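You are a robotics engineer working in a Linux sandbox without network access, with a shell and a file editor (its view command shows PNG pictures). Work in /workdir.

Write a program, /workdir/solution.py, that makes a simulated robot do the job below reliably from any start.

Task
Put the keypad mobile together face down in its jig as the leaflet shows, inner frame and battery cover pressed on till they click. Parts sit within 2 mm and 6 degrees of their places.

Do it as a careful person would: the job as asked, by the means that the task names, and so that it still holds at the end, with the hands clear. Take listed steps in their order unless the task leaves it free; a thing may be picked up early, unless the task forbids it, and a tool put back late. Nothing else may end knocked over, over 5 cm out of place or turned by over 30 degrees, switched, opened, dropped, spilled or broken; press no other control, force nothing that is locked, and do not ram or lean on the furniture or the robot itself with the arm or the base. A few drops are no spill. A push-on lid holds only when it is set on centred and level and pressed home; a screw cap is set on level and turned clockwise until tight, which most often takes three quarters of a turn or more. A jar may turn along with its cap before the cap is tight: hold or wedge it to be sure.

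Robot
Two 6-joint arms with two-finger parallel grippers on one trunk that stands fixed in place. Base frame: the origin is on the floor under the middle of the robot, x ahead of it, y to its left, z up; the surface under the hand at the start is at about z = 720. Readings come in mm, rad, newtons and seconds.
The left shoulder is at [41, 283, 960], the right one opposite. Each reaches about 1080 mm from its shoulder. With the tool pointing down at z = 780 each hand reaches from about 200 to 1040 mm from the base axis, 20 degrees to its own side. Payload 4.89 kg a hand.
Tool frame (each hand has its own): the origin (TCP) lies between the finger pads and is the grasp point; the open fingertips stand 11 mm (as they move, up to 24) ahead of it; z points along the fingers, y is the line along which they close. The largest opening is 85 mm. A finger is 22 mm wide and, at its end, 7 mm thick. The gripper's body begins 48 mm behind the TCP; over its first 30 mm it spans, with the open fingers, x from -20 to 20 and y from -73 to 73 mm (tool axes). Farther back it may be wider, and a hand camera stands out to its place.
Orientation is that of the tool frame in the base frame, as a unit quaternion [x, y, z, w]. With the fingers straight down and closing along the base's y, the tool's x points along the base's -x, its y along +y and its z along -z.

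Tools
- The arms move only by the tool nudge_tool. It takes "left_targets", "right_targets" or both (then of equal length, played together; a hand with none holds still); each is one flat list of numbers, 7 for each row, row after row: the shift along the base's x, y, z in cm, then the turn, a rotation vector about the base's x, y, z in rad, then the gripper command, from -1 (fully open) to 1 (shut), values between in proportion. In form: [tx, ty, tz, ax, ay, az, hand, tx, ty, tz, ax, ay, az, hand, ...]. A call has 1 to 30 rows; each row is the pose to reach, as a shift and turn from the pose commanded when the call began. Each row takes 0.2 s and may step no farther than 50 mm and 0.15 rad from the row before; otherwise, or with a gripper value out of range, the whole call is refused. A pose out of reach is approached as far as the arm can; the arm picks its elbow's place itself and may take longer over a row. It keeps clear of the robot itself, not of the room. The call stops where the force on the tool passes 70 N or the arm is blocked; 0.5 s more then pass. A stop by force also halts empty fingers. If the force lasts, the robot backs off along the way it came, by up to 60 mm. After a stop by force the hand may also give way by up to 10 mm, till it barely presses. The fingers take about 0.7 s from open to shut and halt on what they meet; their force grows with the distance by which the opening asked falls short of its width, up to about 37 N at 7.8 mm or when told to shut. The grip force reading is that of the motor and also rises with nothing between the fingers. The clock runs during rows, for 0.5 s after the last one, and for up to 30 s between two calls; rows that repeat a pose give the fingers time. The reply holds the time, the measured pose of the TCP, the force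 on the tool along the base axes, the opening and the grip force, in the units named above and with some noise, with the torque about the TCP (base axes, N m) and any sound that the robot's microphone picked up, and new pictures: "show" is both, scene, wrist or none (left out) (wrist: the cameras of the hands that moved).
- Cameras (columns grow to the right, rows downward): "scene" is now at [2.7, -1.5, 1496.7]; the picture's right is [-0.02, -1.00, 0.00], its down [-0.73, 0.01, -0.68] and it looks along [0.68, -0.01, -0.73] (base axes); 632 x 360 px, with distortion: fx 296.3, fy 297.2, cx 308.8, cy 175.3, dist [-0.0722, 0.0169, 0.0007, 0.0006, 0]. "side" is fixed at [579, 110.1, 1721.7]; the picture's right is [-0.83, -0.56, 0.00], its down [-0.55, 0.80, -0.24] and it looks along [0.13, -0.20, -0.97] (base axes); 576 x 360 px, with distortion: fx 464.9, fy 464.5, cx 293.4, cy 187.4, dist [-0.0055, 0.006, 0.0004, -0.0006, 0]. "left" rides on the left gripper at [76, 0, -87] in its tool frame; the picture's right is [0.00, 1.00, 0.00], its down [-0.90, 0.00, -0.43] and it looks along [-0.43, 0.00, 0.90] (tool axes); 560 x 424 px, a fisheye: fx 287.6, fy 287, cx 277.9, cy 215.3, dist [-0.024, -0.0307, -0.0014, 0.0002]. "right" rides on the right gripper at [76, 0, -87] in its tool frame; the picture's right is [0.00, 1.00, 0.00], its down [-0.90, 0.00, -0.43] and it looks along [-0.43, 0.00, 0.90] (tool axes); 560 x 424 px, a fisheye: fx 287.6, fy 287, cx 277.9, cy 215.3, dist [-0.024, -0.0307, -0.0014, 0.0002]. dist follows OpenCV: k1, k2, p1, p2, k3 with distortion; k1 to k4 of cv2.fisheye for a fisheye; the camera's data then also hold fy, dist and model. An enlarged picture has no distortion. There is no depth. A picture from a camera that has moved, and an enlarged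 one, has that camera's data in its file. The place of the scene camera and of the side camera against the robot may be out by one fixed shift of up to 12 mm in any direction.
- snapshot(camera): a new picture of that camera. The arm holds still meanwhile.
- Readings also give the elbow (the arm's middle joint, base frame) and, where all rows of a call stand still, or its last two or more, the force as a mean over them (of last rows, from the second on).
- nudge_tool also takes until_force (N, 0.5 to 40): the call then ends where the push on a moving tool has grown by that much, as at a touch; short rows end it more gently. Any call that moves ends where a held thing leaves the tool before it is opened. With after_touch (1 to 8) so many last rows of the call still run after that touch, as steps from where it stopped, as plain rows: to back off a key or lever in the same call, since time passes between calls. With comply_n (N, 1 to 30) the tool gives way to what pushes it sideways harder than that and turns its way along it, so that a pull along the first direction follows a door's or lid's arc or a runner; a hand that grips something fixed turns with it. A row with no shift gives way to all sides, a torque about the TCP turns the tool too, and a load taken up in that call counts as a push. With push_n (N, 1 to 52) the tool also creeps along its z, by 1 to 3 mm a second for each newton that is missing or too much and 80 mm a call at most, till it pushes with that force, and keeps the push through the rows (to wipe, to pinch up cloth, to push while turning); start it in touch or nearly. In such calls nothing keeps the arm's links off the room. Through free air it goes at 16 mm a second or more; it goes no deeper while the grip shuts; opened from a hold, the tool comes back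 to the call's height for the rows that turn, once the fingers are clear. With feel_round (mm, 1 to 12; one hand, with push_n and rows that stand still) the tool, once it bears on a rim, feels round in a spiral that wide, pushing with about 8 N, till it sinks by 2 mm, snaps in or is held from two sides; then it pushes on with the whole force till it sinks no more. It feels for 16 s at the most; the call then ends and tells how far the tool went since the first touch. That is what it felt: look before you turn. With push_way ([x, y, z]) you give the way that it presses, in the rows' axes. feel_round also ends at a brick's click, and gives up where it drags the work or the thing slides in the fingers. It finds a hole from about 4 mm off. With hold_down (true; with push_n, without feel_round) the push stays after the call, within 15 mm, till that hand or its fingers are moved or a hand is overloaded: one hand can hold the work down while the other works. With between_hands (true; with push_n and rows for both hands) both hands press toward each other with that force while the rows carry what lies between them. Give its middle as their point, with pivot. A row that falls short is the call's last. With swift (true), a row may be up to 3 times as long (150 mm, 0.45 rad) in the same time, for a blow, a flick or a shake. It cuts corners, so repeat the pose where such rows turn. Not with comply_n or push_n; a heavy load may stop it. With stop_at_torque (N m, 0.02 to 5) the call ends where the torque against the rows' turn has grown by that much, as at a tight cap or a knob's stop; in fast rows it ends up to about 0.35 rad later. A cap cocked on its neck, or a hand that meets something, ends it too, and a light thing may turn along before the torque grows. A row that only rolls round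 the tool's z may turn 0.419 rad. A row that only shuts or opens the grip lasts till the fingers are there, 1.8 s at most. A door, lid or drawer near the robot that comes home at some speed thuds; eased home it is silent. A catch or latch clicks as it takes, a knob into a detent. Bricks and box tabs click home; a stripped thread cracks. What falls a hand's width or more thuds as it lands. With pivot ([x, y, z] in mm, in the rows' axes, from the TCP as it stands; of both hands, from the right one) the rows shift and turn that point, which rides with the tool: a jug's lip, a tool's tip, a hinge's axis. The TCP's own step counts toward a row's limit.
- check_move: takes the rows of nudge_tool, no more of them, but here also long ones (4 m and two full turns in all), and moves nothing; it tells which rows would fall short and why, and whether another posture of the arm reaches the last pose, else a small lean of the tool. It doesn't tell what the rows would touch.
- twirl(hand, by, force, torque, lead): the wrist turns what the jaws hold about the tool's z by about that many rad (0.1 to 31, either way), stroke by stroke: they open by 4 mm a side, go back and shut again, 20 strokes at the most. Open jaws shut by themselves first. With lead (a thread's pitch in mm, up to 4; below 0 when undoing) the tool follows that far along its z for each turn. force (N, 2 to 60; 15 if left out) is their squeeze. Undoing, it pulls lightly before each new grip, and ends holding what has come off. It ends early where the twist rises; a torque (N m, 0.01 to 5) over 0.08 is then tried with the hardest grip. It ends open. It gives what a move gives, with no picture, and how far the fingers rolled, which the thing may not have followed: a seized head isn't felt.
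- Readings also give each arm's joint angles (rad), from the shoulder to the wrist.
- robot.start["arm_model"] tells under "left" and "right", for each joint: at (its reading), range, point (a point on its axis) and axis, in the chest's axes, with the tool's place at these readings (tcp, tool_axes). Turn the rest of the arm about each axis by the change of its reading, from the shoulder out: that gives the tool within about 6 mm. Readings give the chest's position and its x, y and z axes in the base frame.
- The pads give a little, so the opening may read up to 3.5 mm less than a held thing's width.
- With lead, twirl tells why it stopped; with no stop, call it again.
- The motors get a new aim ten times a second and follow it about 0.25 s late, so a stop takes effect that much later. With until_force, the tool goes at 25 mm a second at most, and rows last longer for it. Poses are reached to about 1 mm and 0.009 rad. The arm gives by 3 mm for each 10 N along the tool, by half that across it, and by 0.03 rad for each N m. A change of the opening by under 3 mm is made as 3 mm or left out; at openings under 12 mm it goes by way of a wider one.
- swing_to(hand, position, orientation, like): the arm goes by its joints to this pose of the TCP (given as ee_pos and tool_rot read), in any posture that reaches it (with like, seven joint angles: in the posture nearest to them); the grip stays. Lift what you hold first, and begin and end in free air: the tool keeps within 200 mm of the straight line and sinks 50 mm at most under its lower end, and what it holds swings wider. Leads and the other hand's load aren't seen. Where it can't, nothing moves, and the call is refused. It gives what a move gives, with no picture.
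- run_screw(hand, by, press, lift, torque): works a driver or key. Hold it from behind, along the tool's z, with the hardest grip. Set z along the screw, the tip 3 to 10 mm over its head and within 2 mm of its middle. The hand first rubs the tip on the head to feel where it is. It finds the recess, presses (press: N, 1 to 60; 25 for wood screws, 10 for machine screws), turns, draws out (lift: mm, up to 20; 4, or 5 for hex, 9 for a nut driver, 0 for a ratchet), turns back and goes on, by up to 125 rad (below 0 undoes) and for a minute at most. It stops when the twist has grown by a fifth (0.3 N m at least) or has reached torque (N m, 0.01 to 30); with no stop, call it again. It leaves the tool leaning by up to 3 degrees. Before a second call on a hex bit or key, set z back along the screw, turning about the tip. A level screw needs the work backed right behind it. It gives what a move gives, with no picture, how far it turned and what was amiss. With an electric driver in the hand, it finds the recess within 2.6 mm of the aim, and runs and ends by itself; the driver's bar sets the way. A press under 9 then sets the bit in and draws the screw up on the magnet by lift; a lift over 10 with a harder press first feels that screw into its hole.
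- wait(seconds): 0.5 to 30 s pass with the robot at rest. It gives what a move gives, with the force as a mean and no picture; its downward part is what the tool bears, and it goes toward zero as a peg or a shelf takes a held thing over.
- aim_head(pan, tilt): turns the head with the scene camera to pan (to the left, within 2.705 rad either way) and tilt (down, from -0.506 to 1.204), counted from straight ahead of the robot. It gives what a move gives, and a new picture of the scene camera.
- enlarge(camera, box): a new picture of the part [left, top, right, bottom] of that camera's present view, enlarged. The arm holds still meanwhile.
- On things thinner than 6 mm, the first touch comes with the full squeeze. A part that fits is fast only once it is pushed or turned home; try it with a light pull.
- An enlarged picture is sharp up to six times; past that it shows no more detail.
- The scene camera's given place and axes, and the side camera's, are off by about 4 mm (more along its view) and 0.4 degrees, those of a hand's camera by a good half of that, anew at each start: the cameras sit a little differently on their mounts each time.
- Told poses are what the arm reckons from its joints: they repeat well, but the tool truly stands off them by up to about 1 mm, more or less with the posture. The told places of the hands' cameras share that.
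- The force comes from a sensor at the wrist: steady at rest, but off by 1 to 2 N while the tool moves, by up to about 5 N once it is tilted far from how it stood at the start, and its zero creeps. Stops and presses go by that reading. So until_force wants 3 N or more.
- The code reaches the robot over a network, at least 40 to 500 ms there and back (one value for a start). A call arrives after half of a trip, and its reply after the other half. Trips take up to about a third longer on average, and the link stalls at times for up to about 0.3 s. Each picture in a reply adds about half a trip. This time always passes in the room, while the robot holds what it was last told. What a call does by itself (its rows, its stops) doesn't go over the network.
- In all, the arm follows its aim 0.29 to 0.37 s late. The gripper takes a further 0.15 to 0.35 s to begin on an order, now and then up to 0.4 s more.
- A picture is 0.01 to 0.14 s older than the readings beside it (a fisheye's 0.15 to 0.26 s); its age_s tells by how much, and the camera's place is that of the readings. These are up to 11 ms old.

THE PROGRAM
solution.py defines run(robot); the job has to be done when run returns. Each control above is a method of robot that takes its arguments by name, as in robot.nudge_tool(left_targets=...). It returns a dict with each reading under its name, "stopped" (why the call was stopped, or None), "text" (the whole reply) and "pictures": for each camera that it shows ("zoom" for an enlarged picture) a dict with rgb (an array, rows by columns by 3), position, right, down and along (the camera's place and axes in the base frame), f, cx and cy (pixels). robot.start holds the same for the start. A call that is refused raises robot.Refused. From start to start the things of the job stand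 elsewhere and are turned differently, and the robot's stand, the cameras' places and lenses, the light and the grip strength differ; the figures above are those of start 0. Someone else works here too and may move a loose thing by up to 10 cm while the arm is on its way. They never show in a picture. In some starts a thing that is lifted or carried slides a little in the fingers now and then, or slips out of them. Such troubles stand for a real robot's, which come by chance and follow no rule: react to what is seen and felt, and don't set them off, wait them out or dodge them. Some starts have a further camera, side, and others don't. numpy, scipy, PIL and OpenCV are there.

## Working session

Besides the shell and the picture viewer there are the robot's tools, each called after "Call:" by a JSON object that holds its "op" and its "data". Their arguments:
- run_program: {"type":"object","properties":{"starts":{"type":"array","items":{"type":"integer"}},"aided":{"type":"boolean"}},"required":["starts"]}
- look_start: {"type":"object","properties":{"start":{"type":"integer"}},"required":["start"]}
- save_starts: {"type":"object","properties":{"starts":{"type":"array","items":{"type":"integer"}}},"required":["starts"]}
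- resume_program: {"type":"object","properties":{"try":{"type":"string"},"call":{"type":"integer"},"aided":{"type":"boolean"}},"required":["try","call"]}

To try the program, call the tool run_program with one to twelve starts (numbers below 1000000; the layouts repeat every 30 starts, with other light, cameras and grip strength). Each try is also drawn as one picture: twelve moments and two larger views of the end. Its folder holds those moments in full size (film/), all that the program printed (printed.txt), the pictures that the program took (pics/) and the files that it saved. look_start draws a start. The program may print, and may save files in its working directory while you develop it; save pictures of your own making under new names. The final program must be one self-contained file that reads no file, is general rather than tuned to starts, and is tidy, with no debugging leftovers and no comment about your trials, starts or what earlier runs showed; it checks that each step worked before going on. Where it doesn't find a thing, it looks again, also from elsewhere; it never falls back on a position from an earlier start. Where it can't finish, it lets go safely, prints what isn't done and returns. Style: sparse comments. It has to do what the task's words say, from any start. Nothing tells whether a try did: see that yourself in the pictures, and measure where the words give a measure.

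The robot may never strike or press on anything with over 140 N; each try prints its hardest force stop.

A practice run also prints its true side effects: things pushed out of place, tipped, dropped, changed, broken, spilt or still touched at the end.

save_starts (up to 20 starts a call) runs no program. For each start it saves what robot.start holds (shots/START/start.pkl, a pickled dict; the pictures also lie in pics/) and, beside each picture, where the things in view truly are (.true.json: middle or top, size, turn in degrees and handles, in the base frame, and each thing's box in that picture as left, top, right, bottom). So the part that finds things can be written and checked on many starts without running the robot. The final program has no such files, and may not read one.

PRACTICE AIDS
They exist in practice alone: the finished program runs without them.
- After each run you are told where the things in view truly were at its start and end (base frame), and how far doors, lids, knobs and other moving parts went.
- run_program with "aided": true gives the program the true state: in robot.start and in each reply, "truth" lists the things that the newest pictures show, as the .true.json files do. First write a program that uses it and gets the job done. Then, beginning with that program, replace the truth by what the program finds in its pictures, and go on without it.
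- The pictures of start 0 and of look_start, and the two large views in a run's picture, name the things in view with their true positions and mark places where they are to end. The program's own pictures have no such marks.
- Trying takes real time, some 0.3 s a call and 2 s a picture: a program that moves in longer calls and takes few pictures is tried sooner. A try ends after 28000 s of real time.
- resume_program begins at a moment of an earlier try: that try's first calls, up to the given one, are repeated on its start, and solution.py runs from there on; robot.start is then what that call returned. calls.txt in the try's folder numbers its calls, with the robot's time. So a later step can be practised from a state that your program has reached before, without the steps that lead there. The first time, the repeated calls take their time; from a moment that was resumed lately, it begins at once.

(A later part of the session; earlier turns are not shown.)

```bash
cd /workdir; cat src/h_job.py
```

```text
# ---------------------------------------------------------------- looking round

TRAVEL = TABLE + 130


class Scout:
    """Moves the empty hands, one at a time, and finds things with their cameras."""

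    def __init__(self, robot):
        self.arms = [Arm(robot, side) for side in ('left', 'right')]
        self.bench = Bench()
        self.working = self.earlier = None
        self.asides = cycle([0, 70, -70])

    def rise(self, arm):
        if arm.aim.p[2] < TRAVEL:
            arm.go(Pose([*arm.aim.p[:2], TRAVEL], arm.aim.r), hold=0)

    def park(self, arm):
        self.rise(arm)
        arm.go(arm.rest, 85, hold=0)

    def travel(self, arm, goal, width):
        """Goes over all things and comes down gently; tells whether the hand got there."""
        if self.working is not arm:
            for other in self.arms:
                if other is not arm:
                    self.park(other)
            self.working = arm
        if np.linalg.norm((goal.p - arm.aim.p)[:2]) > 15 or (goal.r * arm.aim.r.inv()).magnitude() > 0.2:
            self.rise(arm)
            arm.go(Pose([*goal.p[:2], max(goal.p[2], TRAVEL)], goal.r), width, hold=0)
        return not arm.go(goal, width, **{'until_force': 10} if goal.p[2] < TRAVEL else {})

    def overview(self):
        """Views of the whole bench, each time from other places."""
        views, aside = [], next(self.asides)
        for arm in self.arms:
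            y = (aside - 200) * arm.mirror[1]
            for x, lean, near, far in ((605, 0, 430, 790), (870, -0.12, 740, 1120)):
                self.travel(arm, Pose([x + aside / 2, y, 1000], pointing_down(0, lean)), 85)
                corners = [[a + aside / 2, y + b, TABLE] for a, half in ((near, 150), (far, 250)) for b in (-half, half)]
                views.append((arm, arm.look(corners)))
        return views

    def calibrate(self, arm):
        jig = self.bench.jig
        middle = arm.within_reach(Pose([*jig.p[:2], TRAVEL], DOWN)).p
        for extra in (0.0, 0.4, -0.4):
            views = []
            for yaw, aside in ((-1.9, 0), (0, 0), (0, 80), (1.9, 0)):
                self.travel(arm, Pose(middle - aside * arm.mirror * [0.2, 1, 0], pointing_down(yaw + extra)), 85)
                views.append(arm.look(JIG.box(jig, 8).corners()))
            seen, mount, support = calibrate(views, jig)
            note('calibrated', seen, mount.p, support)
            if support > 0.75:
                arm.mount = mount
                return seen
        raise Trouble(f'the {arm.side} camera does not show the jig clearly')

    def gauge(self, arm, jig):
        """Sets the camera's height on the hand: the table must be seen where it is felt."""
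        for _ in range(6):
            starts = [Pose(place + (tip(0) + 13) * UP, DOWN) for place in self.bench.free_places(None)]
            start = next((pose for pose in starts if arm.reaches(pose.moved(30 * UP))), starts[0])
            if self.travel(arm, start, 0) and arm.touch(19) and abs(arm.floor() - TABLE) < 2.5:
                lift = arm.floor() - jig.p[2]
                note('gauge', arm.floor(), lift)
                arm.mount = arm.mount.moved(arm.camera.r.inv().apply(-lift * UP))
                return jig.moved(lift * UP)
            self.bench.block(start.p)
        raise Trouble('no bare table within reach')

    def prepare(self):
        bench = self.bench
        for _ in range(3):
            views = self.overview()
            bench.jig = bench.find_jig([view for _, view in views])
            if bench.jig:
                break
        else:
            raise Trouble('the jig is not to be seen')
        jigs = {arm: self.calibrate(arm) for arm in self.arms[::-1]}
        bench.jig = Pose([*np.mean([jig.p[:2] for jig in jigs.values()], 0), TABLE], turn(jigs[self.working].yaw))
        for arm, view in views:
            view.pose = (view.told @ arm.mount).moved(bench.jig.p - jigs[arm].p)
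        bench.chart([view for _, view in views])
        if BOARD in bench.loose:
            bench.board_rest = bench.loose[BOARD].level(TABLE)
        for arm in self.arms:
            arm.rebase(bench.jig.p - self.gauge(arm, jigs[arm]).p)

    def survey(self, arm):
        """Views of the jig from both its ends, the same each time."""
        jig, views = self.bench.jig, []
        middle = arm.within_reach(Pose([*jig.p[:2], TRAVEL], DOWN)).p
        for yaw in (-1.4, 1.4):
            self.travel(arm, Pose(middle, pointing_down(yaw)), 85)
            views.append(arm.look(Box(jig, [-125, -70, 0], [125, 70, 20]).corners()))
        return views

    def remember_jig(self):
        bench = self.bench
        known = bench.obstacles(None, 0) + [part.shape.box(pose.moved(6 * UP), 3) for part, pose in bench.loose.items()]
        self.earlier = self.working, self.survey(self.working), known

    def changes(self):
        arm, views, known = self.earlier
        return [Change(*pair, self.bench.jig.moved(20 * UP), known) for pair in zip(views, self.survey(arm))]

    def nearest_arm(self, point):
        return min(self.arms, key=lambda arm: np.linalg.norm(arm.base - point) - 40 * (arm is self.working))

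    def examine(self, part, guesses, changes):
        """Looks at a place from two sides; tells whether the part lies there, in whatever way."""
        bench, arm, views = self.bench, self.nearest_arm(guesses[0].p), []
        middle = arm.within_reach(Pose([*guesses[0].p[:2], TRAVEL - 20], DOWN)).p
        for yaw in (-1.2, 1.2):
            self.travel(arm, Pose(middle, pointing_down(yaw)), 85)
            views.append(arm.look(part.upright.box(guesses[0], 25).corners()))
        best, shape_seen, pose_seen = 0.55, None, None
        for shape, guess in product(part.looks, guesses):
            if best > (1.8 if shape is part.upright else 1):
                break
            pose, match = locate(shape, views, guess)
            changed = explains(shape, changes, pose.apply([shape.height / 2 * UP]), pose.r)[0] if changes else 0
            note('examined', part.name, part.looks.index(shape), pose, match, 'changed', changed, 'like', *[view.likeness(shape, pose) for view in views], 'marks', *[marks(part.upright, view, pose) for view in views], bench.can_lie(part, shape, pose))
            if pose.tilt > (1.25 if shape in part.looks[:2] else 0.6) or changed < 0.5 and not bench.can_lie(part, shape, pose):
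                continue
            level = pose.p[2] < TABLE + 1.6 and pose.tilt < 0.2
            pose = pose.level(TABLE) if level else pose
            if shape is part.upright:
                score = 1 + match if match > 0.62 and any(part.face_up(view, pose) for view in views) else 0
            elif bench.over_jig(pose.p) or changed > 0.5:
                score = match * min(1, 0.2 + changed) - 0.05 * pose.tilt
            else:
                score = match * min(1, 0.5 + max(view.likeness(shape, pose) for view in views)) - 0.07 - 0.1 * (not level)
            if score > best:
                best, shape_seen, pose_seen = score, shape, pose
        if shape_seen:
            part.shape = shape_seen
            bench.record(part, pose_seen)
            note('FOUND', part.name, part.looks.index(shape_seen), pose_seen, best)
        return shape_seen is not None

    def search(self, part, point):
        """Looks for a part round a point, on the jig and on the table."""
        bench, arm, found, tried = self.bench, self.nearest_arm(point), [], []
        changes = self.changes() if bench.over_jig(point, 100) else []
        if changes:
            pose, match = silhouette(part.upright, changes, Box(bench.jig, [-115, -60, 2], [115, 60, 45]))
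            note('silhouette', part.name, pose, match)
            if match > 0.2 and self.examine(part, [pose, pose.level(pose.p[2]), bench.leaning(pose.p)], changes):
                return
        self.travel(arm, Pose([point[0] + 30, point[1], TABLE + 240], pointing_down(0, -0.12 * (point[0] > 850))), 85)
        view = arm.look([[point[0] + a, point[1] + b, TABLE] for a in (-140, 140) for b in (-140, 140)])
        for shape in part.looks:
            def odds(pose):
                return min(1, 0.4 + 1.2 * view.likeness(shape, pose)) * (1 if bench.can_lie(part, shape, pose) else 0.6)

            found += [spot(shape, view, Pose([*point[:2], TABLE + z]), 120, np.pi, 2.0, 0.03, odds)
                      for z in [0, BOARD_REST.top][:1 + (part is BOARD)]]
            if changes and shape is part.upright:
                found += [spot(shape, view, bench.jig.level(z), (90, 50), np.pi, 4.0, 0.1, odds)
                          for z in (TABLE + JIG.top, bench.seat(part).p[2] + 2)]
        for pose, match in sorted(found, key=lambda f: np.linalg.norm((f[0].p - point)[:2]) / 600 - f[1]):
            if match > 0.35 and len(tried) < 3 and all(np.linalg.norm(pose.p - other) > 8 for other in tried):
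                if self.examine(part, [pose], changes):
                    return
                tried.append(pose.p)
        bench.not_at[part].append(point)

    def find(self, part):
        bench = self.bench
        for again in range(8):
            if part in bench.last_seen:
                bench.loose.pop(part, None)
                self.search(part, bench.last_seen.pop(part))
            if part in bench.loose:
                return
            if again in (1, 5):
                bench.lose(part, bench.jig.p)
                bench.not_at[part].clear()
            elif again < 7:
                bench.chart([view for _, view in self.overview()], part)
        raise Lost(f'the {part.name} is not to be seen')

    def sight(self, arm, part, cover):
        """Measures the jig and the part's guide. Returns the part's seat and the view."""
        bench = self.bench
        view = arm.look(np.vstack([arm.in_sight(bench.jig.apply(JIG.points)), cover.corners()]))
        jig, match = spot(JIG, view.past([cover, bench.phone()]), bench.jig, 1.5, 0.005, 0.3, 0.002)
        if match < 0.4:
            raise Trouble('the jig is not seen in its place')
        if not part.guide:
            return jig @ part.seat, view
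        later = bench.fitted[bench.fitted.index(part.guide) + 1:]
        covers = [cover] + [other.shape.box(jig @ other.seat, 0.8) for other in later]
        guide, support, _, _ = fit(part.guide.shape, [view.past(covers)], jig @ part.guide.seat,
                                   [0.3, 0.3, 0.2, 0.002, 0.002, 0.004], (0.8, 0.5, 0.3))
        note('  guide', ((jig @ part.guide.seat).inv() @ guide), support)
        return (guide if support > 0.5 else jig @ part.guide.seat) @ part.place, view
```

```bash
cd /workdir; cat src/i_job.py
```

```text
# ---------------------------------------------------------------- the job

class Job(Scout):
    def __init__(self, robot):
        super().__init__(robot)
        self.failed, self.moves, self.faced = Counter(), Counter(), False

    def plan(self, part):
        """The cheapest grasp, with the seat that it brings the part to, if it can."""
        bench, pose = self.bench, self.bench.loose[part]
        boxes, on_table = bench.obstacles(part, 2), pose.p[2] < TABLE + 1.6
        best = (np.inf, None, None)
        for direct in (True, False)[part.fallen or not (on_table or part.long):]:
            hold = part.hold if direct or not (on_table or bench.hollow(part)) else min(part.hold, 0.4)
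            for grasp in grasps(part, self.arms, direct, max(hold, 0) if on_table else hold):
                arm, cost = grasp.arm, grasp.cost + (not direct) * (300 if part is BOARD else 30) * (1 + self.moves[part])
                if cost >= best[0]:
                    break
                tool = grasp.tool(pose)
                if not arm.serves(tool):
                    continue
                cost += (clash(tool, grasp.opening, boxes, bench) + 150 * abs(tool.r.apply([0, 1, 0])[2])
                         + 60 * max(np.pi - tool.tilt - abs(grasp.lean) - 0.15, 0)
                         + (0 if part.long else 30 * max(3.5 - grasp.bite(), 0))
                         + (arm is not self.working) + 12 * self.failed[grasp.kind])
                if not direct and cost < best[0]:
                    best = (cost, grasp, None)
                for seat in grasp.seats(bench.seat(part)) if direct else []:
                    there = grasp.tool(seat)
                    if cost < best[0] and arm.serves(there):
                        outward = np.linalg.norm(((there @ arm.camera).p - bench.jig.p)[:2])
                        total = cost + clash(there.moved(1.5 * UP), grasp.span + 5, boxes, bench) + outward / 20
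                        if total < best[0]:
                            best = (total, grasp, seat)
        if best[1] is None:
            raise Trouble(f'the {part.name} lies out of reach')
        note('plan', best[0], best[1].arm.side, best[1].direct, 'q', best[1].quarter, 'lean', np.degrees(best[1].lean), 'shift', best[1].shift, 'skew', np.degrees(best[1].skew))
        return best[1:]

    def plan_roll(self, part):
        """A grasp that turns a fallen part over where it lies, and the lean to let go at.

        A small part on its back goes on its side first; a large one is tipped on past that.
        """
        bench, pose = self.bench, self.bench.loose[part]
        boxes, best = bench.obstacles(part, 2), (100, None, None)
        cramped = max(part.shape.size.max() / 2 + 20 - bench.at(bench.room_for(part), pose.p)[0], 0)
        for arm, quarter in product(self.arms, [0] if part.on_side else range(4)):
            length, flat = part.shape.size[quarter % 2], part.shape.patches[0].core[quarter % 2]
            grasp = Grasp(part, arm, False, 0.4, quarter, *((0, -5) if part.on_side else (-0.8, min(2 - flat, 0))), 0)
            lean = 0.95 if part.on_side else 0.6 if length < 25 else 1.15
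            tools = grasp.tool(pose), grasp.rolled(pose, lean)
            if pose.p[2] < TABLE + 1.6 and all(arm.serves(tool) and arm.reaches(tool.moved(50 * UP), 10) for tool in tools):
                cost = (sum(clash(tool, grasp.opening, boxes, bench) for tool in tools) + 3 * cramped
                        + 10 * (length < part.shape.size.max()) + (arm is not self.working) + 12 * self.failed[grasp.kind])
                best = min(best, (cost, grasp, lean), key=lambda option: option[0])
        note('plan_roll', best[0], cramped, best[1] and (best[1].arm.side, best[1].quarter, int(np.degrees(best[2]))))
        return best[1:]

    def aim_at(self, grasp):
        """Looks at the part from over the grasp; tells whether the grasp still suits."""
        part, arm, bench = grasp.part, grasp.arm, self.bench
        known = bench.loose[part]
        if not self.travel(arm, grasp.tool(known).moved(45 * UP), grasp.opening):
            raise Trouble(f'something stands in the way to the {part.name}')
        view = arm.look(part.shape.box(known, 12).corners())
        pose, match = spot(part.shape, view, known, 12)
        if match < 0.45 if part.fallen else match < 0.67 or not part.face_up(view, pose):
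            bench.not_at[part].append(known.p)
            bench.lose(part, known.p)
            raise Trouble(f'the {part.name} is not where it was')
        off = known.inv() @ pose
        bench.loose[part] = known @ off.level(0)
        return np.linalg.norm(off.p) < 4 and abs(off.yaw) < 0.15

    def pick(self, grasp):
        """Grips a part; returns its pose in the hand."""
        part, arm, bench = grasp.part, grasp.arm, self.bench
        shape, pose = part.shape, bench.loose[part]
        tool = grasp.tool(pose)
        tips = tool.p[2] + low_corner(tool.r, grasp.span - 2)[2]
        level = pose.tilt < 0.03 and (pose.p[2] < TABLE + 1.6 or part is BOARD and not bench.over_jig(pose.p))
        if not level and part.guide and not part.long and bench.phone().gap(pose.p, 2) < 0 and not bench.hollow(part):
            tips = max(tips, bench.seat(part.guide).p[2] + part.guide.crown + 0.4)
        above = max(shape.box(pose).corners()[:, 2].max() + 4, TABLE + 12)
        arm.settle(Pose([*tool.p[:2], above - low_corner(tool.r, arm.width)[2]], tool.r), 0.8)
        met = arm.touch(above - (TABLE - 5 if level else tips - 1.5))
        if level and arm.floor() > TABLE + 0.8:
            met = arm.touch(6)
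        floor = arm.floor()
        if (not met or abs(floor - TABLE) > 2.5) if level else floor > tips + max(1.5, -grasp.hold):
            raise Trouble(f'the fingers are held up beside the {part.name}')
        error = (floor - TABLE) * level
        tips = max(tips + error, floor + 0.2 * met)
        arm.settle(Pose([*tool.p[:2], tips - low_corner(tool.r, grasp.span - 2)[2]], tool.r))
        arm.jaws(grasp.closed)
        note('gripped', arm.width, 'h', arm.floor() - error - pose.p[2], 'floor', floor)
        if not grasp.holds():
            arm.jaws(grasp.opening)
            raise Trouble(f'the fingers missed the {part.name}')
        arm.grasp = grasp
        bench.lose(part, pose.p)
        near = arm.tool @ grasp.tool(ORIGIN).inv()
        near = near.level(pose.p[2] + error) if level else Pose([*near.p[:2], pose.p[2]], near.r)
        if grasp.direct:
            near = self.in_hand(grasp, near, *((0.05, 0.005) if level else (2.0, 0.05)))
        return arm.tool.inv() @ near

    def in_hand(self, grasp, near, rise, pitch):
        """Where the held part is now; pads that grip it squarely leave it free only in their own plane."""
        shape, play = grasp.part.shape, abs(grasp.skew)
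        view = grasp.arm.look(shape.box(near, 5 + 25 * play).corners())
        pose, match = spot(shape, view, near, grasp.free(7, 0.5 + 35 * play), 0.015 + play,
                           rise + 4 * play, np.add(grasp.free(0.005, pitch), play / 5))
        if match < 0.5:
            raise Trouble(f'the {grasp.part.name} is not seen between the fingers')
        return pose

    def carry_level(self, grasp):
        return self.bench.top() + 7 - min(grasp.hold, 0) + 3 * grasp.part.long + 25 * abs(grasp.skew)

    def carry(self, grasp, goal):
        """Takes the held part to a pose: low, but over all things, and turning it where there is room."""
        arm, bench = grasp.arm, self.bench
        here = arm.aim @ grasp.tool(ORIGIN).inv()
        way = here.p + np.linspace(0, 1, 21)[:, None] * (goal.p - here.p)
        bulk = bench.at(bench.bulky, way)
        level = max(self.carry_level(grasp), here.p[2] + 5 * bench.over_jig(here.p, 30))
        if bulk.max() > max(bulk[0] + 5, -grasp.part.shape.size.max() / 2 - 15):
            level = TABLE + 95
        clear = way[np.argmax(bulk < -115)] if bulk.min() < -115 else goal.p
        for pose in (here, Pose(clear, here.r), goal):
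            arm.go(grasp.tool(pose.level(level)), step=25, hold=0)
        arm.go(grasp.tool(goal))

    def lookout(self, grasp, seat):
        """A pose for the held part near its seat from which the camera sees enough of the jig."""
        arm, bench = grasp.arm, self.bench
        points, normals = bench.jig.apply(JIG.points[~JIG.foot]), np.abs(JIG.normals[~JIG.foot, :2])

        def worth(pose):
            tool = arm.within_reach(grasp.tool(pose))
            view = View(arm.lens, hand_boxes(tool, arm.width) + [grasp.part.shape.box(pose, 2), bench.phone()])
            view.pose = tool @ arm.camera
            ends, sides = normals[view.sees(points, view.project(points), 12)].sum(0) / normals.sum(0)
            return min(ends, 0.4) + min(sides, 0.4) - np.linalg.norm(pose.p - seat.p) / 1000

        above = seat.level(self.carry_level(grasp))
        return max((above.moved(bench.jig.r.apply([along, 0, 0])) for along in range(-60, 61, 10)), key=worth)

    def release(self, grasp, width):
        grasp.arm.grasp = None
        grasp.arm.jaws(width)
        grasp.arm.lift(14)

    def set_down(self, grasp):
        """Lays the held part on bare table, or the board on its rest."""
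        part, arm, bench = grasp.part, grasp.arm, self.bench
        for last in (False, False, True):
            stops = [Pose(place, bench.jig.r * turn(k * np.pi / 2))
                     for place in bench.free_places(part)[:10] for k in range(4)]
            if part is BOARD and bench.board_rest:
                stops[:0] = [bench.board_rest.moved(BOARD_REST.top * UP).turned(yaw) for yaw in (0, np.pi)]
            boxes = bench.obstacles(part, 2)
            costs = [k / 4 + 2 * (k % 2) + (grasp.tool(stop).r * arm.aim.r.inv()).magnitude()
                     + clash(grasp.tool(stop), grasp.opening, boxes, bench) + 1000 * (not arm.serves(grasp.tool(stop)))
                     for k, stop in enumerate(stops)]
            stop = stops[np.argmin(costs)]
            self.carry(grasp, stop.moved(14 * UP))
            if arm.touch(20) and arm.tool.p[2] - grasp.tool(stop).p[2] < 4 + 6 * part.long or last:
                break
            bench.block(stop.p)
        self.release(grasp, grasp.opening)
        self.moves[part] += 1
        bench.record(part, stop)
        bench.not_at[part].clear()

    def roll(self, grasp, lean):
        """Turns a fallen part over; one on its side first has to show the camera its face."""
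        part, arm, bench = grasp.part, grasp.arm, self.bench
        pose = bench.loose[part]
        if part.on_side and not self.faced:
            view = arm.look(part.shape.box(pose, 5).corners())
            face, match = spot(part.upright, view, pose @ part.tipped(), 1.5, 0.01, 0.5, 0.05)
            note('face', match, marks(part.upright, view, face))
            if not part.face_up(view, face):
                bench.loose[part], self.faced = pose.turned(np.pi), True
                return
        self.faced = False
        self.pick(grasp)
        height, end = 22 + part.shape.size.max() / 2, grasp.rolled(pose, lean)
        arm.lift(height)
        arm.go(Pose([*end.p[:2], max(arm.aim.p[2], end.p[2] + 10)], end.r), hold=0)
        arm.go(end.moved(6 * UP), step=10)
        arm.touch(9)
        note('rolled', arm.tool.p - end.p)
        self.release(grasp, grasp.opening)

    def place(self, grasp, held, seat):
        part, arm, bench = grasp.part, grasp.arm, self.bench
        self.carry(grasp, self.lookout(grasp, seat))
        seat = self.sight(arm, part, part.shape.box(arm.tool @ held, 2))[0].turned(seat.yaw - bench.seat(part).yaw)
        for _ in range(3):
            arm.go(seat.level(self.carry_level(grasp)) @ held.inv())
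            before = arm.tool @ held
            now = self.in_hand(grasp, before, *((1.0, 0.03) if part.long else (0.3, 0.01)))
            slid, held = before.inv() @ now, arm.tool.inv() @ now
            note('slid', slid)
            if np.linalg.norm(slid.p) > (12 if part.long else 0.9):
                raise Trouble(f'the {part.name} has slid in the fingers')
            if slid.r.magnitude() < 0.025:
                break
        goal = seat @ held.inv()
        arm.settle(goal.moved(9 * UP))
        arm.touch(13, 5)
        note('proud', part.name, arm.tool.p - goal.p)
        if arm.tool.p[2] - goal.p[2] > (6.5 if part.long else 3.5):
            raise Trouble(f'the {part.name} is held up over its seat')
        arm.rub(4, seat.yaw)
        note('rubbed', part.name, arm.tool.p - goal.p)
        # Fingers that open while they bear down would drag the shell along.
        arm.lift(1)
        note('eased', arm.tool.p - goal.p)
        self.release(grasp, grasp.span + 5)

    def feel(self, point, yaw):
        """Brings shut fingertips down on a point; returns their arm."""
        def cost(option):
            arm, pose = option
            return (60 * (np.pi - pose.tilt) + 6 * (arm is not self.working)
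                    + (pose.r * arm.aim.r.inv()).magnitude() + 1000 * (not arm.serves(pose)))

        turns = [(pointing_down(yaw + side, lean), lean)
                 for side in (0, np.pi) for lean in np.radians(range(-24, 25, 2))]
        poses = [Pose(point - low_corner(r, 0) * (1 if lean else UP), r) for r, lean in turns]
        arm, goal = min(product(self.arms, poses), key=cost)
        if self.travel(arm, goal.moved(16 * UP), 0):
            arm.settle(goal.moved(12 * UP), 1.0)
            arm.touch(15, 4)
        return arm

    def drag(self, part, way):
        """Draws a part along under the fingertips."""
        pose, way = self.bench.loose[part], way * [1, 1, 0]
        self.bench.lose(part, pose.p + way)
        top = pose.apply(part.shape.height * UP) + 2 * way / np.linalg.norm(way)
        arm = self.feel([*top[:2], part.shape.box(pose).corners()[:, 2].max()], np.arctan2(-way[0], way[1]))
        poses = [arm.aim.moved(t * way) for t in np.linspace(0, 1, 20)]
        arm.rows(poses[:1] * 7 + poses + poses[-1:] * 3, push_n=3, push_way=[0, 0, -1])
        note('dragged', way, arm.tool.p - poses[0].p, arm.floor())
        arm.lift(20)

    def centre(self, part, seat):
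        """Shunts a part that hangs on the rim of its pocket to and fro between loose jaws."""
        for way in (1, 0):
            options = [grasp for grasp in grasps(part, self.arms, False, 2.5) if grasp.quarter % 2 == way]
            grasp = min(options, key=lambda grasp: (
                grasp.cost + 10 * (grasp.arm is not self.working) + 1000 * (not grasp.arm.serves(grasp.tool(seat)))
                + (grasp.tool(seat).r * grasp.arm.aim.r.inv()).magnitude()))
            arm, tool = grasp.arm, grasp.tool(seat)
            if self.travel(arm, tool.moved(20 * UP), grasp.opening):
                arm.settle(tool.moved(9 * UP))
                if arm.touch(9):
                    arm.lift(1)
                note('centre', arm.side, np.degrees(grasp.lean), arm.tool.p - tool.p)
                arm.jaws(grasp.width)
                arm.rows([arm.aim @ Pose([0, y, 0]) for y in (1.5, 2.5, 2.5, 0, -2.5, -2.5, -2.5, 0, 0)])
                self.release(grasp, grasp.opening)

    def check(self, part):
        """Works a part home and makes sure that it sits in its place."""
        bench, seat = self.bench, self.bench.seat(part)
        crown, proud = seat.apply(part.crown * UP), 1.5 * part.clicks
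        seen, off = seat, bench.misfit(part, bench.loose.get(part, seat))
        bench.lose(part, seat.p)
        for swing in (0, 1.2, -1.2):
            shift = seat.r.apply(off.p) * [1, 1, 0]
            if shift.any() and not part.long:
                self.centre(part, seen)
                shift = np.zeros(3)
            arm = self.feel(crown + shift, seat.yaw)
            note('first', arm.floor() - crown[2])
            if part.long and -2.8 < arm.floor() - crown[2] < proud + 5:
                arm.rub(3, seat.yaw, -shift)
            high = arm.floor() - crown[2]
            arm.lift(20)
            arm.go(Pose([*arm.aim.p[:2], TRAVEL - 30], pointing_down(swing or heading(arm.aim.r))), 85, hold=4)
            seen, view = self.sight(arm, part, part.shape.box(seat, 2))
            pose, match = spot(part.shape, view, seen.moved(np.clip(high, 0, 5) * UP), 7, np.pi, 0.3, 0.01)
            off = bench.misfit(part, seat @ seen.inv() @ pose)
            note('sits', part.name, off, 'high', high, 'm', match)
            if match < 0.55 or not part.face_up(view, pose):
                off = ORIGIN
            elif np.linalg.norm(off.p[:2]) < 1.3 and abs(off.yaw) < 0.07 and -2.8 < high < 1.05 + 1.5 * proud:
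                return
            elif abs(off.yaw) > 0.2 or np.abs(off.p[:2]).max() > 4 and not part.long:
                break
        raise Trouble(f'the {part.name} does not sit in its place')

    def clicks(self):
        return sum(arm.clicks for arm in self.arms)

    def click(self, part, clicks):
        seat = self.bench.seat(part)
        for x, force in ((0, 33), (0, 40), (-40, 40), (40, 40), (0, 40)):
            arm = self.feel(seat.apply([x, 0, part.crown]), seat.yaw)
            arm.touch(force / 2, force)
            arm.lift(20)
            note('pressed', x, force, self.clicks() - clicks)
            if self.clicks() > clicks:
                return
        raise Trouble(f'the {part.name} does not click')

    def recover(self, trouble):
        """Frees the hand after a step that went wrong."""
        arm = self.working
        for _ in range(3):
            try:
                if arm and arm.grasp:
                    grasp = arm.grasp
                    arm.go(arm.aim, hold=3)
                    if isinstance(trouble, Slip) or not grasp.holds():
                        self.bench.lose(grasp.part, arm.tool.p)
                        self.release(grasp, grasp.span + 5)
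                    else:
                        self.set_down(grasp)
                return
            except Trouble as further:
                trouble = further

    def nearly_home(self, part):
        off = self.bench.misfit(part, self.bench.loose[part])
        return not part.fallen and np.linalg.norm(off.p[:2]) < 5 and abs(off.p[2]) < 5 and abs(off.yaw) < 0.15 and off.tilt < 0.4

    def fit_part(self, part):
        rubbed, clicks, misses, ways = False, self.clicks(), 0, []
        self.remember_jig()
        for _ in range(24):
            grasp = None
            try:
                self.find(part)
                pose, hollow = self.bench.loose[part], self.bench.hollow(part)
                if hollow and np.linalg.norm(hollow.p - pose.p) > 3 + self.moves[part]:
                    self.moves[part] += 1
                    self.drag(part, hollow.p - pose.p)
                    continue
                if not hollow and misses >= 3 + self.bench.over_jig(pose.p):
                    misses, ways = 0, ways + [self.bench.way_out(part, ways)]
                    self.drag(part, ways[-1])
                    continue
                grasp, lean = self.plan_roll(part) if part.fallen else (None, None)
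                if grasp:
                    if self.aim_at(grasp):
                        self.roll(grasp, lean)
                        misses = 0
                    continue
                if rubbed or not self.nearly_home(part):
                    grasp, seat = self.plan(part)
                    if not self.aim_at(grasp):
                        continue
                    held = self.pick(grasp)
                    rubbed, clicks, misses = False, self.clicks(), 0
                    if not seat:
                        self.set_down(grasp)
                        continue
                    self.place(grasp, held, seat)
                rubbed = True
                self.check(part)
                if part.clicks:
                    self.click(part, clicks)
                self.bench.fitted.append(part)
                return
            except Lost:
                raise
            except Trouble as trouble:
                print(f'Trying again, as {trouble}.')
                note('TROUBLE', trouble)
                misses += 1
                self.failed[grasp and grasp.kind] += 1
                self.recover(trouble)
        raise Trouble(f'the {part.name} could not be fitted')


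def run(robot):
    job = Job(robot)
    try:
        job.prepare()
        for part in STEPS:
            if part not in job.bench.fitted:
                job.fit_part(part)
        print('The mobile is assembled.')
    except (Trouble, robot.Refused) as trouble:
        job.recover(trouble)
        print(f'Stopped, as {trouble}. Not fitted:', ', '.join(part.name for part in STEPS if part not in job.bench.fitted))
    for arm in job.arms:
        with suppress(Trouble):
            job.park(arm)
```

```bash
cd /workdir; python seq.py 062_start72 "charging socket" | cut -c1-190 | head -120
```

```text
062_start72 jig [890.06, 19.77]
p30l/l0/s0 g10/h0.10 p9rD/l2/s0 g14/h0.89 DROP f@306 
333 F1(-116,-41,0) y41 t0 g10/h0.22 f@348 
375 F2(-98,-50,9) y-34 t5 p68r/l0/s0 HU p68r/l0/s0 HU p69l/l0/s0 HU DRAG(33,-22)->(32,-23) z5 f@402 
416 F2(-65,-57,0) y56 t0 p60l/l0/s0 HU p72l/l0/s0 HU p72l/l0/s0 HU DRAG(7,-39)->(6,-40) z5 f@450 
465 F0(-61,-100,0) y146 t0 p8rD/l2/s0 NW f@469 
485 F2(-59,-96,0) y-124 t0 g16/h0.19 f@503 
520 F1(-54,-93,1) y-124 t14 p66l/l-4/s0 g16/h0.21 g16/h-0.06 f@562 
595 F2(-101,59,2) y-1 t5 p103l/l0/s0 p103r/l0/s0  the right arm was stopped (stopped in row 2 (righ p104r/l0/s0  the right arm was stopped (stopped in row 2 (righ p104l/l0/s0 NW f@629 
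654 F3(-111,-41,0) y-47 t0 DRAG(-15,-14)->(-15,-13) z14 f@661 
687 F3(-127,-55,0) y-48 t0 HU p95l/l0/s0 g10/h-0.19 g10/h0.10
```

```bash
cd /workdir; python seq.py 062_start75 "camera" | cut -c1-190 | head -80; cat seq.py; ls runs/062_start75 runs/062_start75/film
```

```text
062_start75 jig [839.91, -29.97]
f@785 
795 F0(147,-151,0) y-47 t0 p25rD/l12/s0 g12/h1.01 DROP f@812 
827 F0(-5,18,29) y160 t8 p46r/l8/s0 g12/h2.45 p2rD/l0/s0 g12/h0.92
import sys,re,glob
d=sorted(glob.glob(f'/workdir/runs/{sys.argv[1]}*'),key=len)[0]
L=open(d+'/notes.txt').read().split('\n'); on=False; out=[]
jig=[l for l in L if 'chart ' in l and 'jig' in l]
J=[float(v) for v in re.findall(r'-?[\d.]+',jig[0].split('jig')[1])[:2]] if jig else [0,0]
print(d[-11:],'jig',J)
for l in L:
    if '== ' in l: on=sys.argv[2] in l
    if not on: continue
    n=l.split(']')[0][1:]
    if 'FOUND' in l:
        v=[float(x) for x in re.findall(r'-?\d+\.?\d*',l.split('FOUND')[1])]
        out.append('\n%s F%d(%.0f,%.0f,%.0f) y%.0f t%.0f'%(n,v[0],v[1]-J[0],v[2]-J[1],v[3]-720,v[4],v[5]))
    elif '-- find' in l: out.append('f@'+n)
    elif ' plan ' in l: w=l.split(); out.append('p%.0f%s%s/l%.0f/s%.0f'%(float(w[2]),w[3][0],'D' if w[4]=='True' else '',float(w[8]),float(w[12])))
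    elif 'TROUBLE' in l: out.append({'held up b':'HU','missed':'MISS','not where':'NW','slipped':'SLIP','dropped':'DROP','reach':'FAR'}.get(next((k for k in ('held up b','missed','not where','slipped','dropped','reach') if k in l),0),l.split('TROUBLE')[1][:50]))
    elif 'dragged' in l: v=[float(x) for x in re.findall(r'-?\d+\.?\d*',l.split('dragged')[1])]; out.append('DRAG(%.0f,%.0f)->(%.0f,%.0f) z%.0f'%(v[0],v[1],v[3],v[4],v[6]-720))
    elif 'gripped' in l: w=l.split(); out.append('g%.0f/h%s'%(float(w[2]),w[4]))
    elif 'chart ' in l: out.append('CHART')
print(' '.join(out))
runs/062_start75:
calls.txt
film
film.png
log.pkl
notes.txt
pics
printed.txt
solution.py

runs/062_start75/film:
00_0s.png
01_45s.png
02_143s.png
03_236s.png
04_377s.png
05_582s.png
06_909s.png
07_1125s.png
08_1418s.png
09_1778s.png
10_2329s.png
11_2771s.png
```

```bash
cd /workdir; sed -n '/\[785\]/,$p' runs/062_start75/notes.txt | cut -c1-220 | head -60; cat runs/062_start75/printed.txt | tail -20
```

```text
[785] -- find camera
[788]   spot#260 search camera [ 986.73 -181.1   720.06] y-45.9 t0.2 d [-0.27 -0.1   0.06] m 0.81
[788]   spot#261 search camera/1 [ 986.73 -181.1   720.13] y-46.0 t0.1 d [-0.27 -0.1   0.13] m 0.67
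[788]   spot#262 search camera/2 [ 987.07 -182.99  719.99] y0.2 t0.1 d [ 0.07 -1.99 -0.01] m 0.50
[795]   spot#263 locate camera [ 986.92 -180.96  720.17] y-47.3 t3.3 d [0.19 0.14 0.11] m 0.87
[795]   spot#264 locate camera [ 986.92 -180.44  719.55] y-47.2 t3.1 d [ 0.2   0.66 -0.52] m 0.88
[795]   spot#265 locate camera [ 986.93 -180.97  720.14] y-47.4 t3.3 d [ 0.04 -0.39  0.25] m 0.87
[795]   spot#266 locate camera [ 986.96 -180.4   719.47] y-47.3 t3.2 d [ 0.07  0.17 -0.42] m 0.88
[795] examined camera 0 [ 986.68 -180.65  719.78] y-47.3 t1.1 0.85 changed 0 like 0.91 0.93 marks 1.00 1.00 True
[795] FOUND camera 0 [ 986.68 -180.65  720.  ] y-47.3 t0.0 1.85
[795] plan 24.75 right True q 3 lean 12.00 shift 0.00 skew 0.00
[800]   spot#267 aim_at camera [ 986.91 -181.21  720.05] y-47.0 t0.0 d [ 0.23 -0.56  0.05] m 0.99
[804] gripped 12.00 h 1.01 floor 720.15
[805]   spot#268 in_hand camera [ 986.85 -181.31  720.15] y-47.3 t0.0 d [ 0.02 -0.34  0.  ] m 0.99
[809] FORCED DROP camera [-27.28  -4.51  64.7 ]
[809] TROUBLE the camera was dropped (test)
[812] -- find camera
[820] silhouette camera [835.31 -10.22 747.89] y158.1 t3.2 0.97
[827]   spot#269 locate camera [834.93 -11.75 748.64] y159.5 t7.8 d [-0.38 -1.54  0.75] m 0.96
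[827]   spot#270 locate camera [834.31 -10.89 748.14] y158.7 t5.1 d [-0.99 -0.67  0.25] m 0.88
[827]   spot#271 locate camera [834.85 -11.51 749.3 ] y159.6 t8.6 d [0.28 0.02 0.22] m 0.95
[827]   spot#272 locate camera [834.15 -12.13 749.51] y159.1 t10.3 d [-0.41 -0.59  0.43] m 0.88
[827] examined camera 0 [834.89 -11.61 748.99] y159.6 t8.0 0.75 changed 0.83 like 0.52 0.62 marks 1.00 0.76 True
[827]   spot#273 locate camera [834.93 -11.75 748.66] y159.5 t7.8 d [-0.38 -1.53  0.77] m 0.96
[827]   spot#274 locate camera [834.33 -10.85 748.05] y158.8 t5.1 d [-0.97 -0.64  0.16] m 0.86
[827]   spot#275 locate camera [834.85 -11.51 749.3 ] y159.6 t8.6 d [0.28 0.02 0.22] m 0.95
[827]   spot#276 locate camera [834.15 -12.13 749.51] y159.1 t10.3 d [-0.41 -0.59  0.42] m 0.88
[827] examined camera 0 [834.89 -11.6  749.01] y159.7 t8.0 0.75 changed 0.82 like 0.52 0.62 marks 1.00 0.78 True
[827]   spot#277 locate camera [837.65 -11.53 750.44] y-102.0 t35.1 d [ 2.34 -1.32  2.55] m 0.58
[827]   spot#278 locate camera [839.95 -28.33 751.39] y-66.3 t39.9 d [  4.64 -18.11   3.5 ] m 0.56
[827]   spot#279 locate camera [840.21 -22.06 728.17] y-101.8 t32.3 d [-2.21 -0.33  0.06] m 0.56
[827]   spot#280 locate camera [843.48 -23.34 729.26] y-130.8 t33.7 d [ 1.05 -1.61  1.15] m 0.53
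[827] examined camera 0 [842.46 -21.68 727.78] y-102.9 t36.0 0.42 changed -0.12 like 0.35 0.29 marks 0.48 0.13 False
[827] FOUND camera 0 [834.89 -11.6  749.01] y159.7 t8.0 1.75
[827] plan 46.09 right False q 1 lean 8.00 shift 0.00 skew 0.00
[832]   spot#281 aim_at camera [834.99 -11.63 749.02] y159.9 t8.0 d [ 0.1  -0.03  0.01] m 0.91
[839] gripped 12.00 h 2.45 floor 750.56
[847] plan 1.75 right True q 0 lean 0.00 shift 0.00 skew 0.00
[851]   spot#282 aim_at camera [730.99 -29.26 720.06] y89.9 t0.0 d [1.08 0.71 0.06] m 0.88
[857] gripped 12.00 h 0.92 floor 720.18
[858]   spot#283 in_hand camera [731.06 -29.33 720.19] y89.9 t0.0 d [-0.23 -0.42  0.  ] m 0.77
[863]   spot#284 sight jig [839.55 -30.63 720.19] y-89.8 t0.0 d [-0.36 -0.66  0.19] m 1.00
[863]   guide [ 0.14 -0.15  0.17] y-0.0 t0.0 0.91
[865]   spot#285 in_hand camera [839.23   9.96 756.55] y90.4 t0.3 d [-0.05  0.2  -0.04] m 0.78
[865] slid [ 0.2   0.04 -0.04] y0.0 t0.0
[869] proud camera [0.25 0.56 1.12]
[870] rubbed camera [0.45 0.16 0.92]
[871] eased [0.35 0.16 0.92]
[876] first -0.02
[879]   spot#286 sight jig [839.89 -30.12 720.24] y-89.9 t0.0 d [-0.02 -0.15  0.24] m 1.00
[879]   guide [0.5  0.46 0.22] y0.0 t0.0 0.92
[879]   spot#287 check camera [839.86   9.2  748.15] y-87.3 t0.1 d [-0.39 -0.18 -0.01] m 0.92
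[879] sits camera [ 0.17 -0.39 -0.01] y2.6 t0.1 high -0.02 m 0.92
[879] == vibration motor
[887] plan 16.73 left True q 2 lean 4.00 shift 0.00 skew 0.00
[892]   spot#288 aim_at vibration motor [920.84  60.98 720.02] y-0.0 t0.0 d [-0.16 -0.02  0.02] m 0.99
[896] gripped 12.90 h 1.21 floor 719.81
[897]   spot#289 in_hand vibration motor [920.62  61.52 719.81] y-0.2 t0.0 d [-0.35  0.01 -0.  ] m 0.89
[903]   spot#290 sight jig [839.81 -30.14 720.23] y-89.8 t0.0 d [-0.09 -0.17  0.23] m 1.00
[903]   guide [0.33 0.48 0.04] y0.1 t0.0 0.91
Trying again, as the front shell slipped out of the fingers.
Trying again, as the main board was dropped (test).
Trying again, as the main board is not where it was.
Trying again, as the fingers are held up beside the main board.
Trying again, as the fingers are held up beside the main board.
Trying again, as the fingers are held up beside the main board.
Trying again, as the fingers are held up beside the main board.
Trying again, as the fingers are held up beside the main board.
Trying again, as the main board slipped out of the fingers.
Trying again, as the fingers are held up beside the main board.
Trying again, as the fingers are held up beside the main board.
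Trying again, as the camera was dropped (test).
Stopped, as the test is over. Not fitted: torch lamp, ringer, battery, battery cover
real 4857s cpu 684s
```

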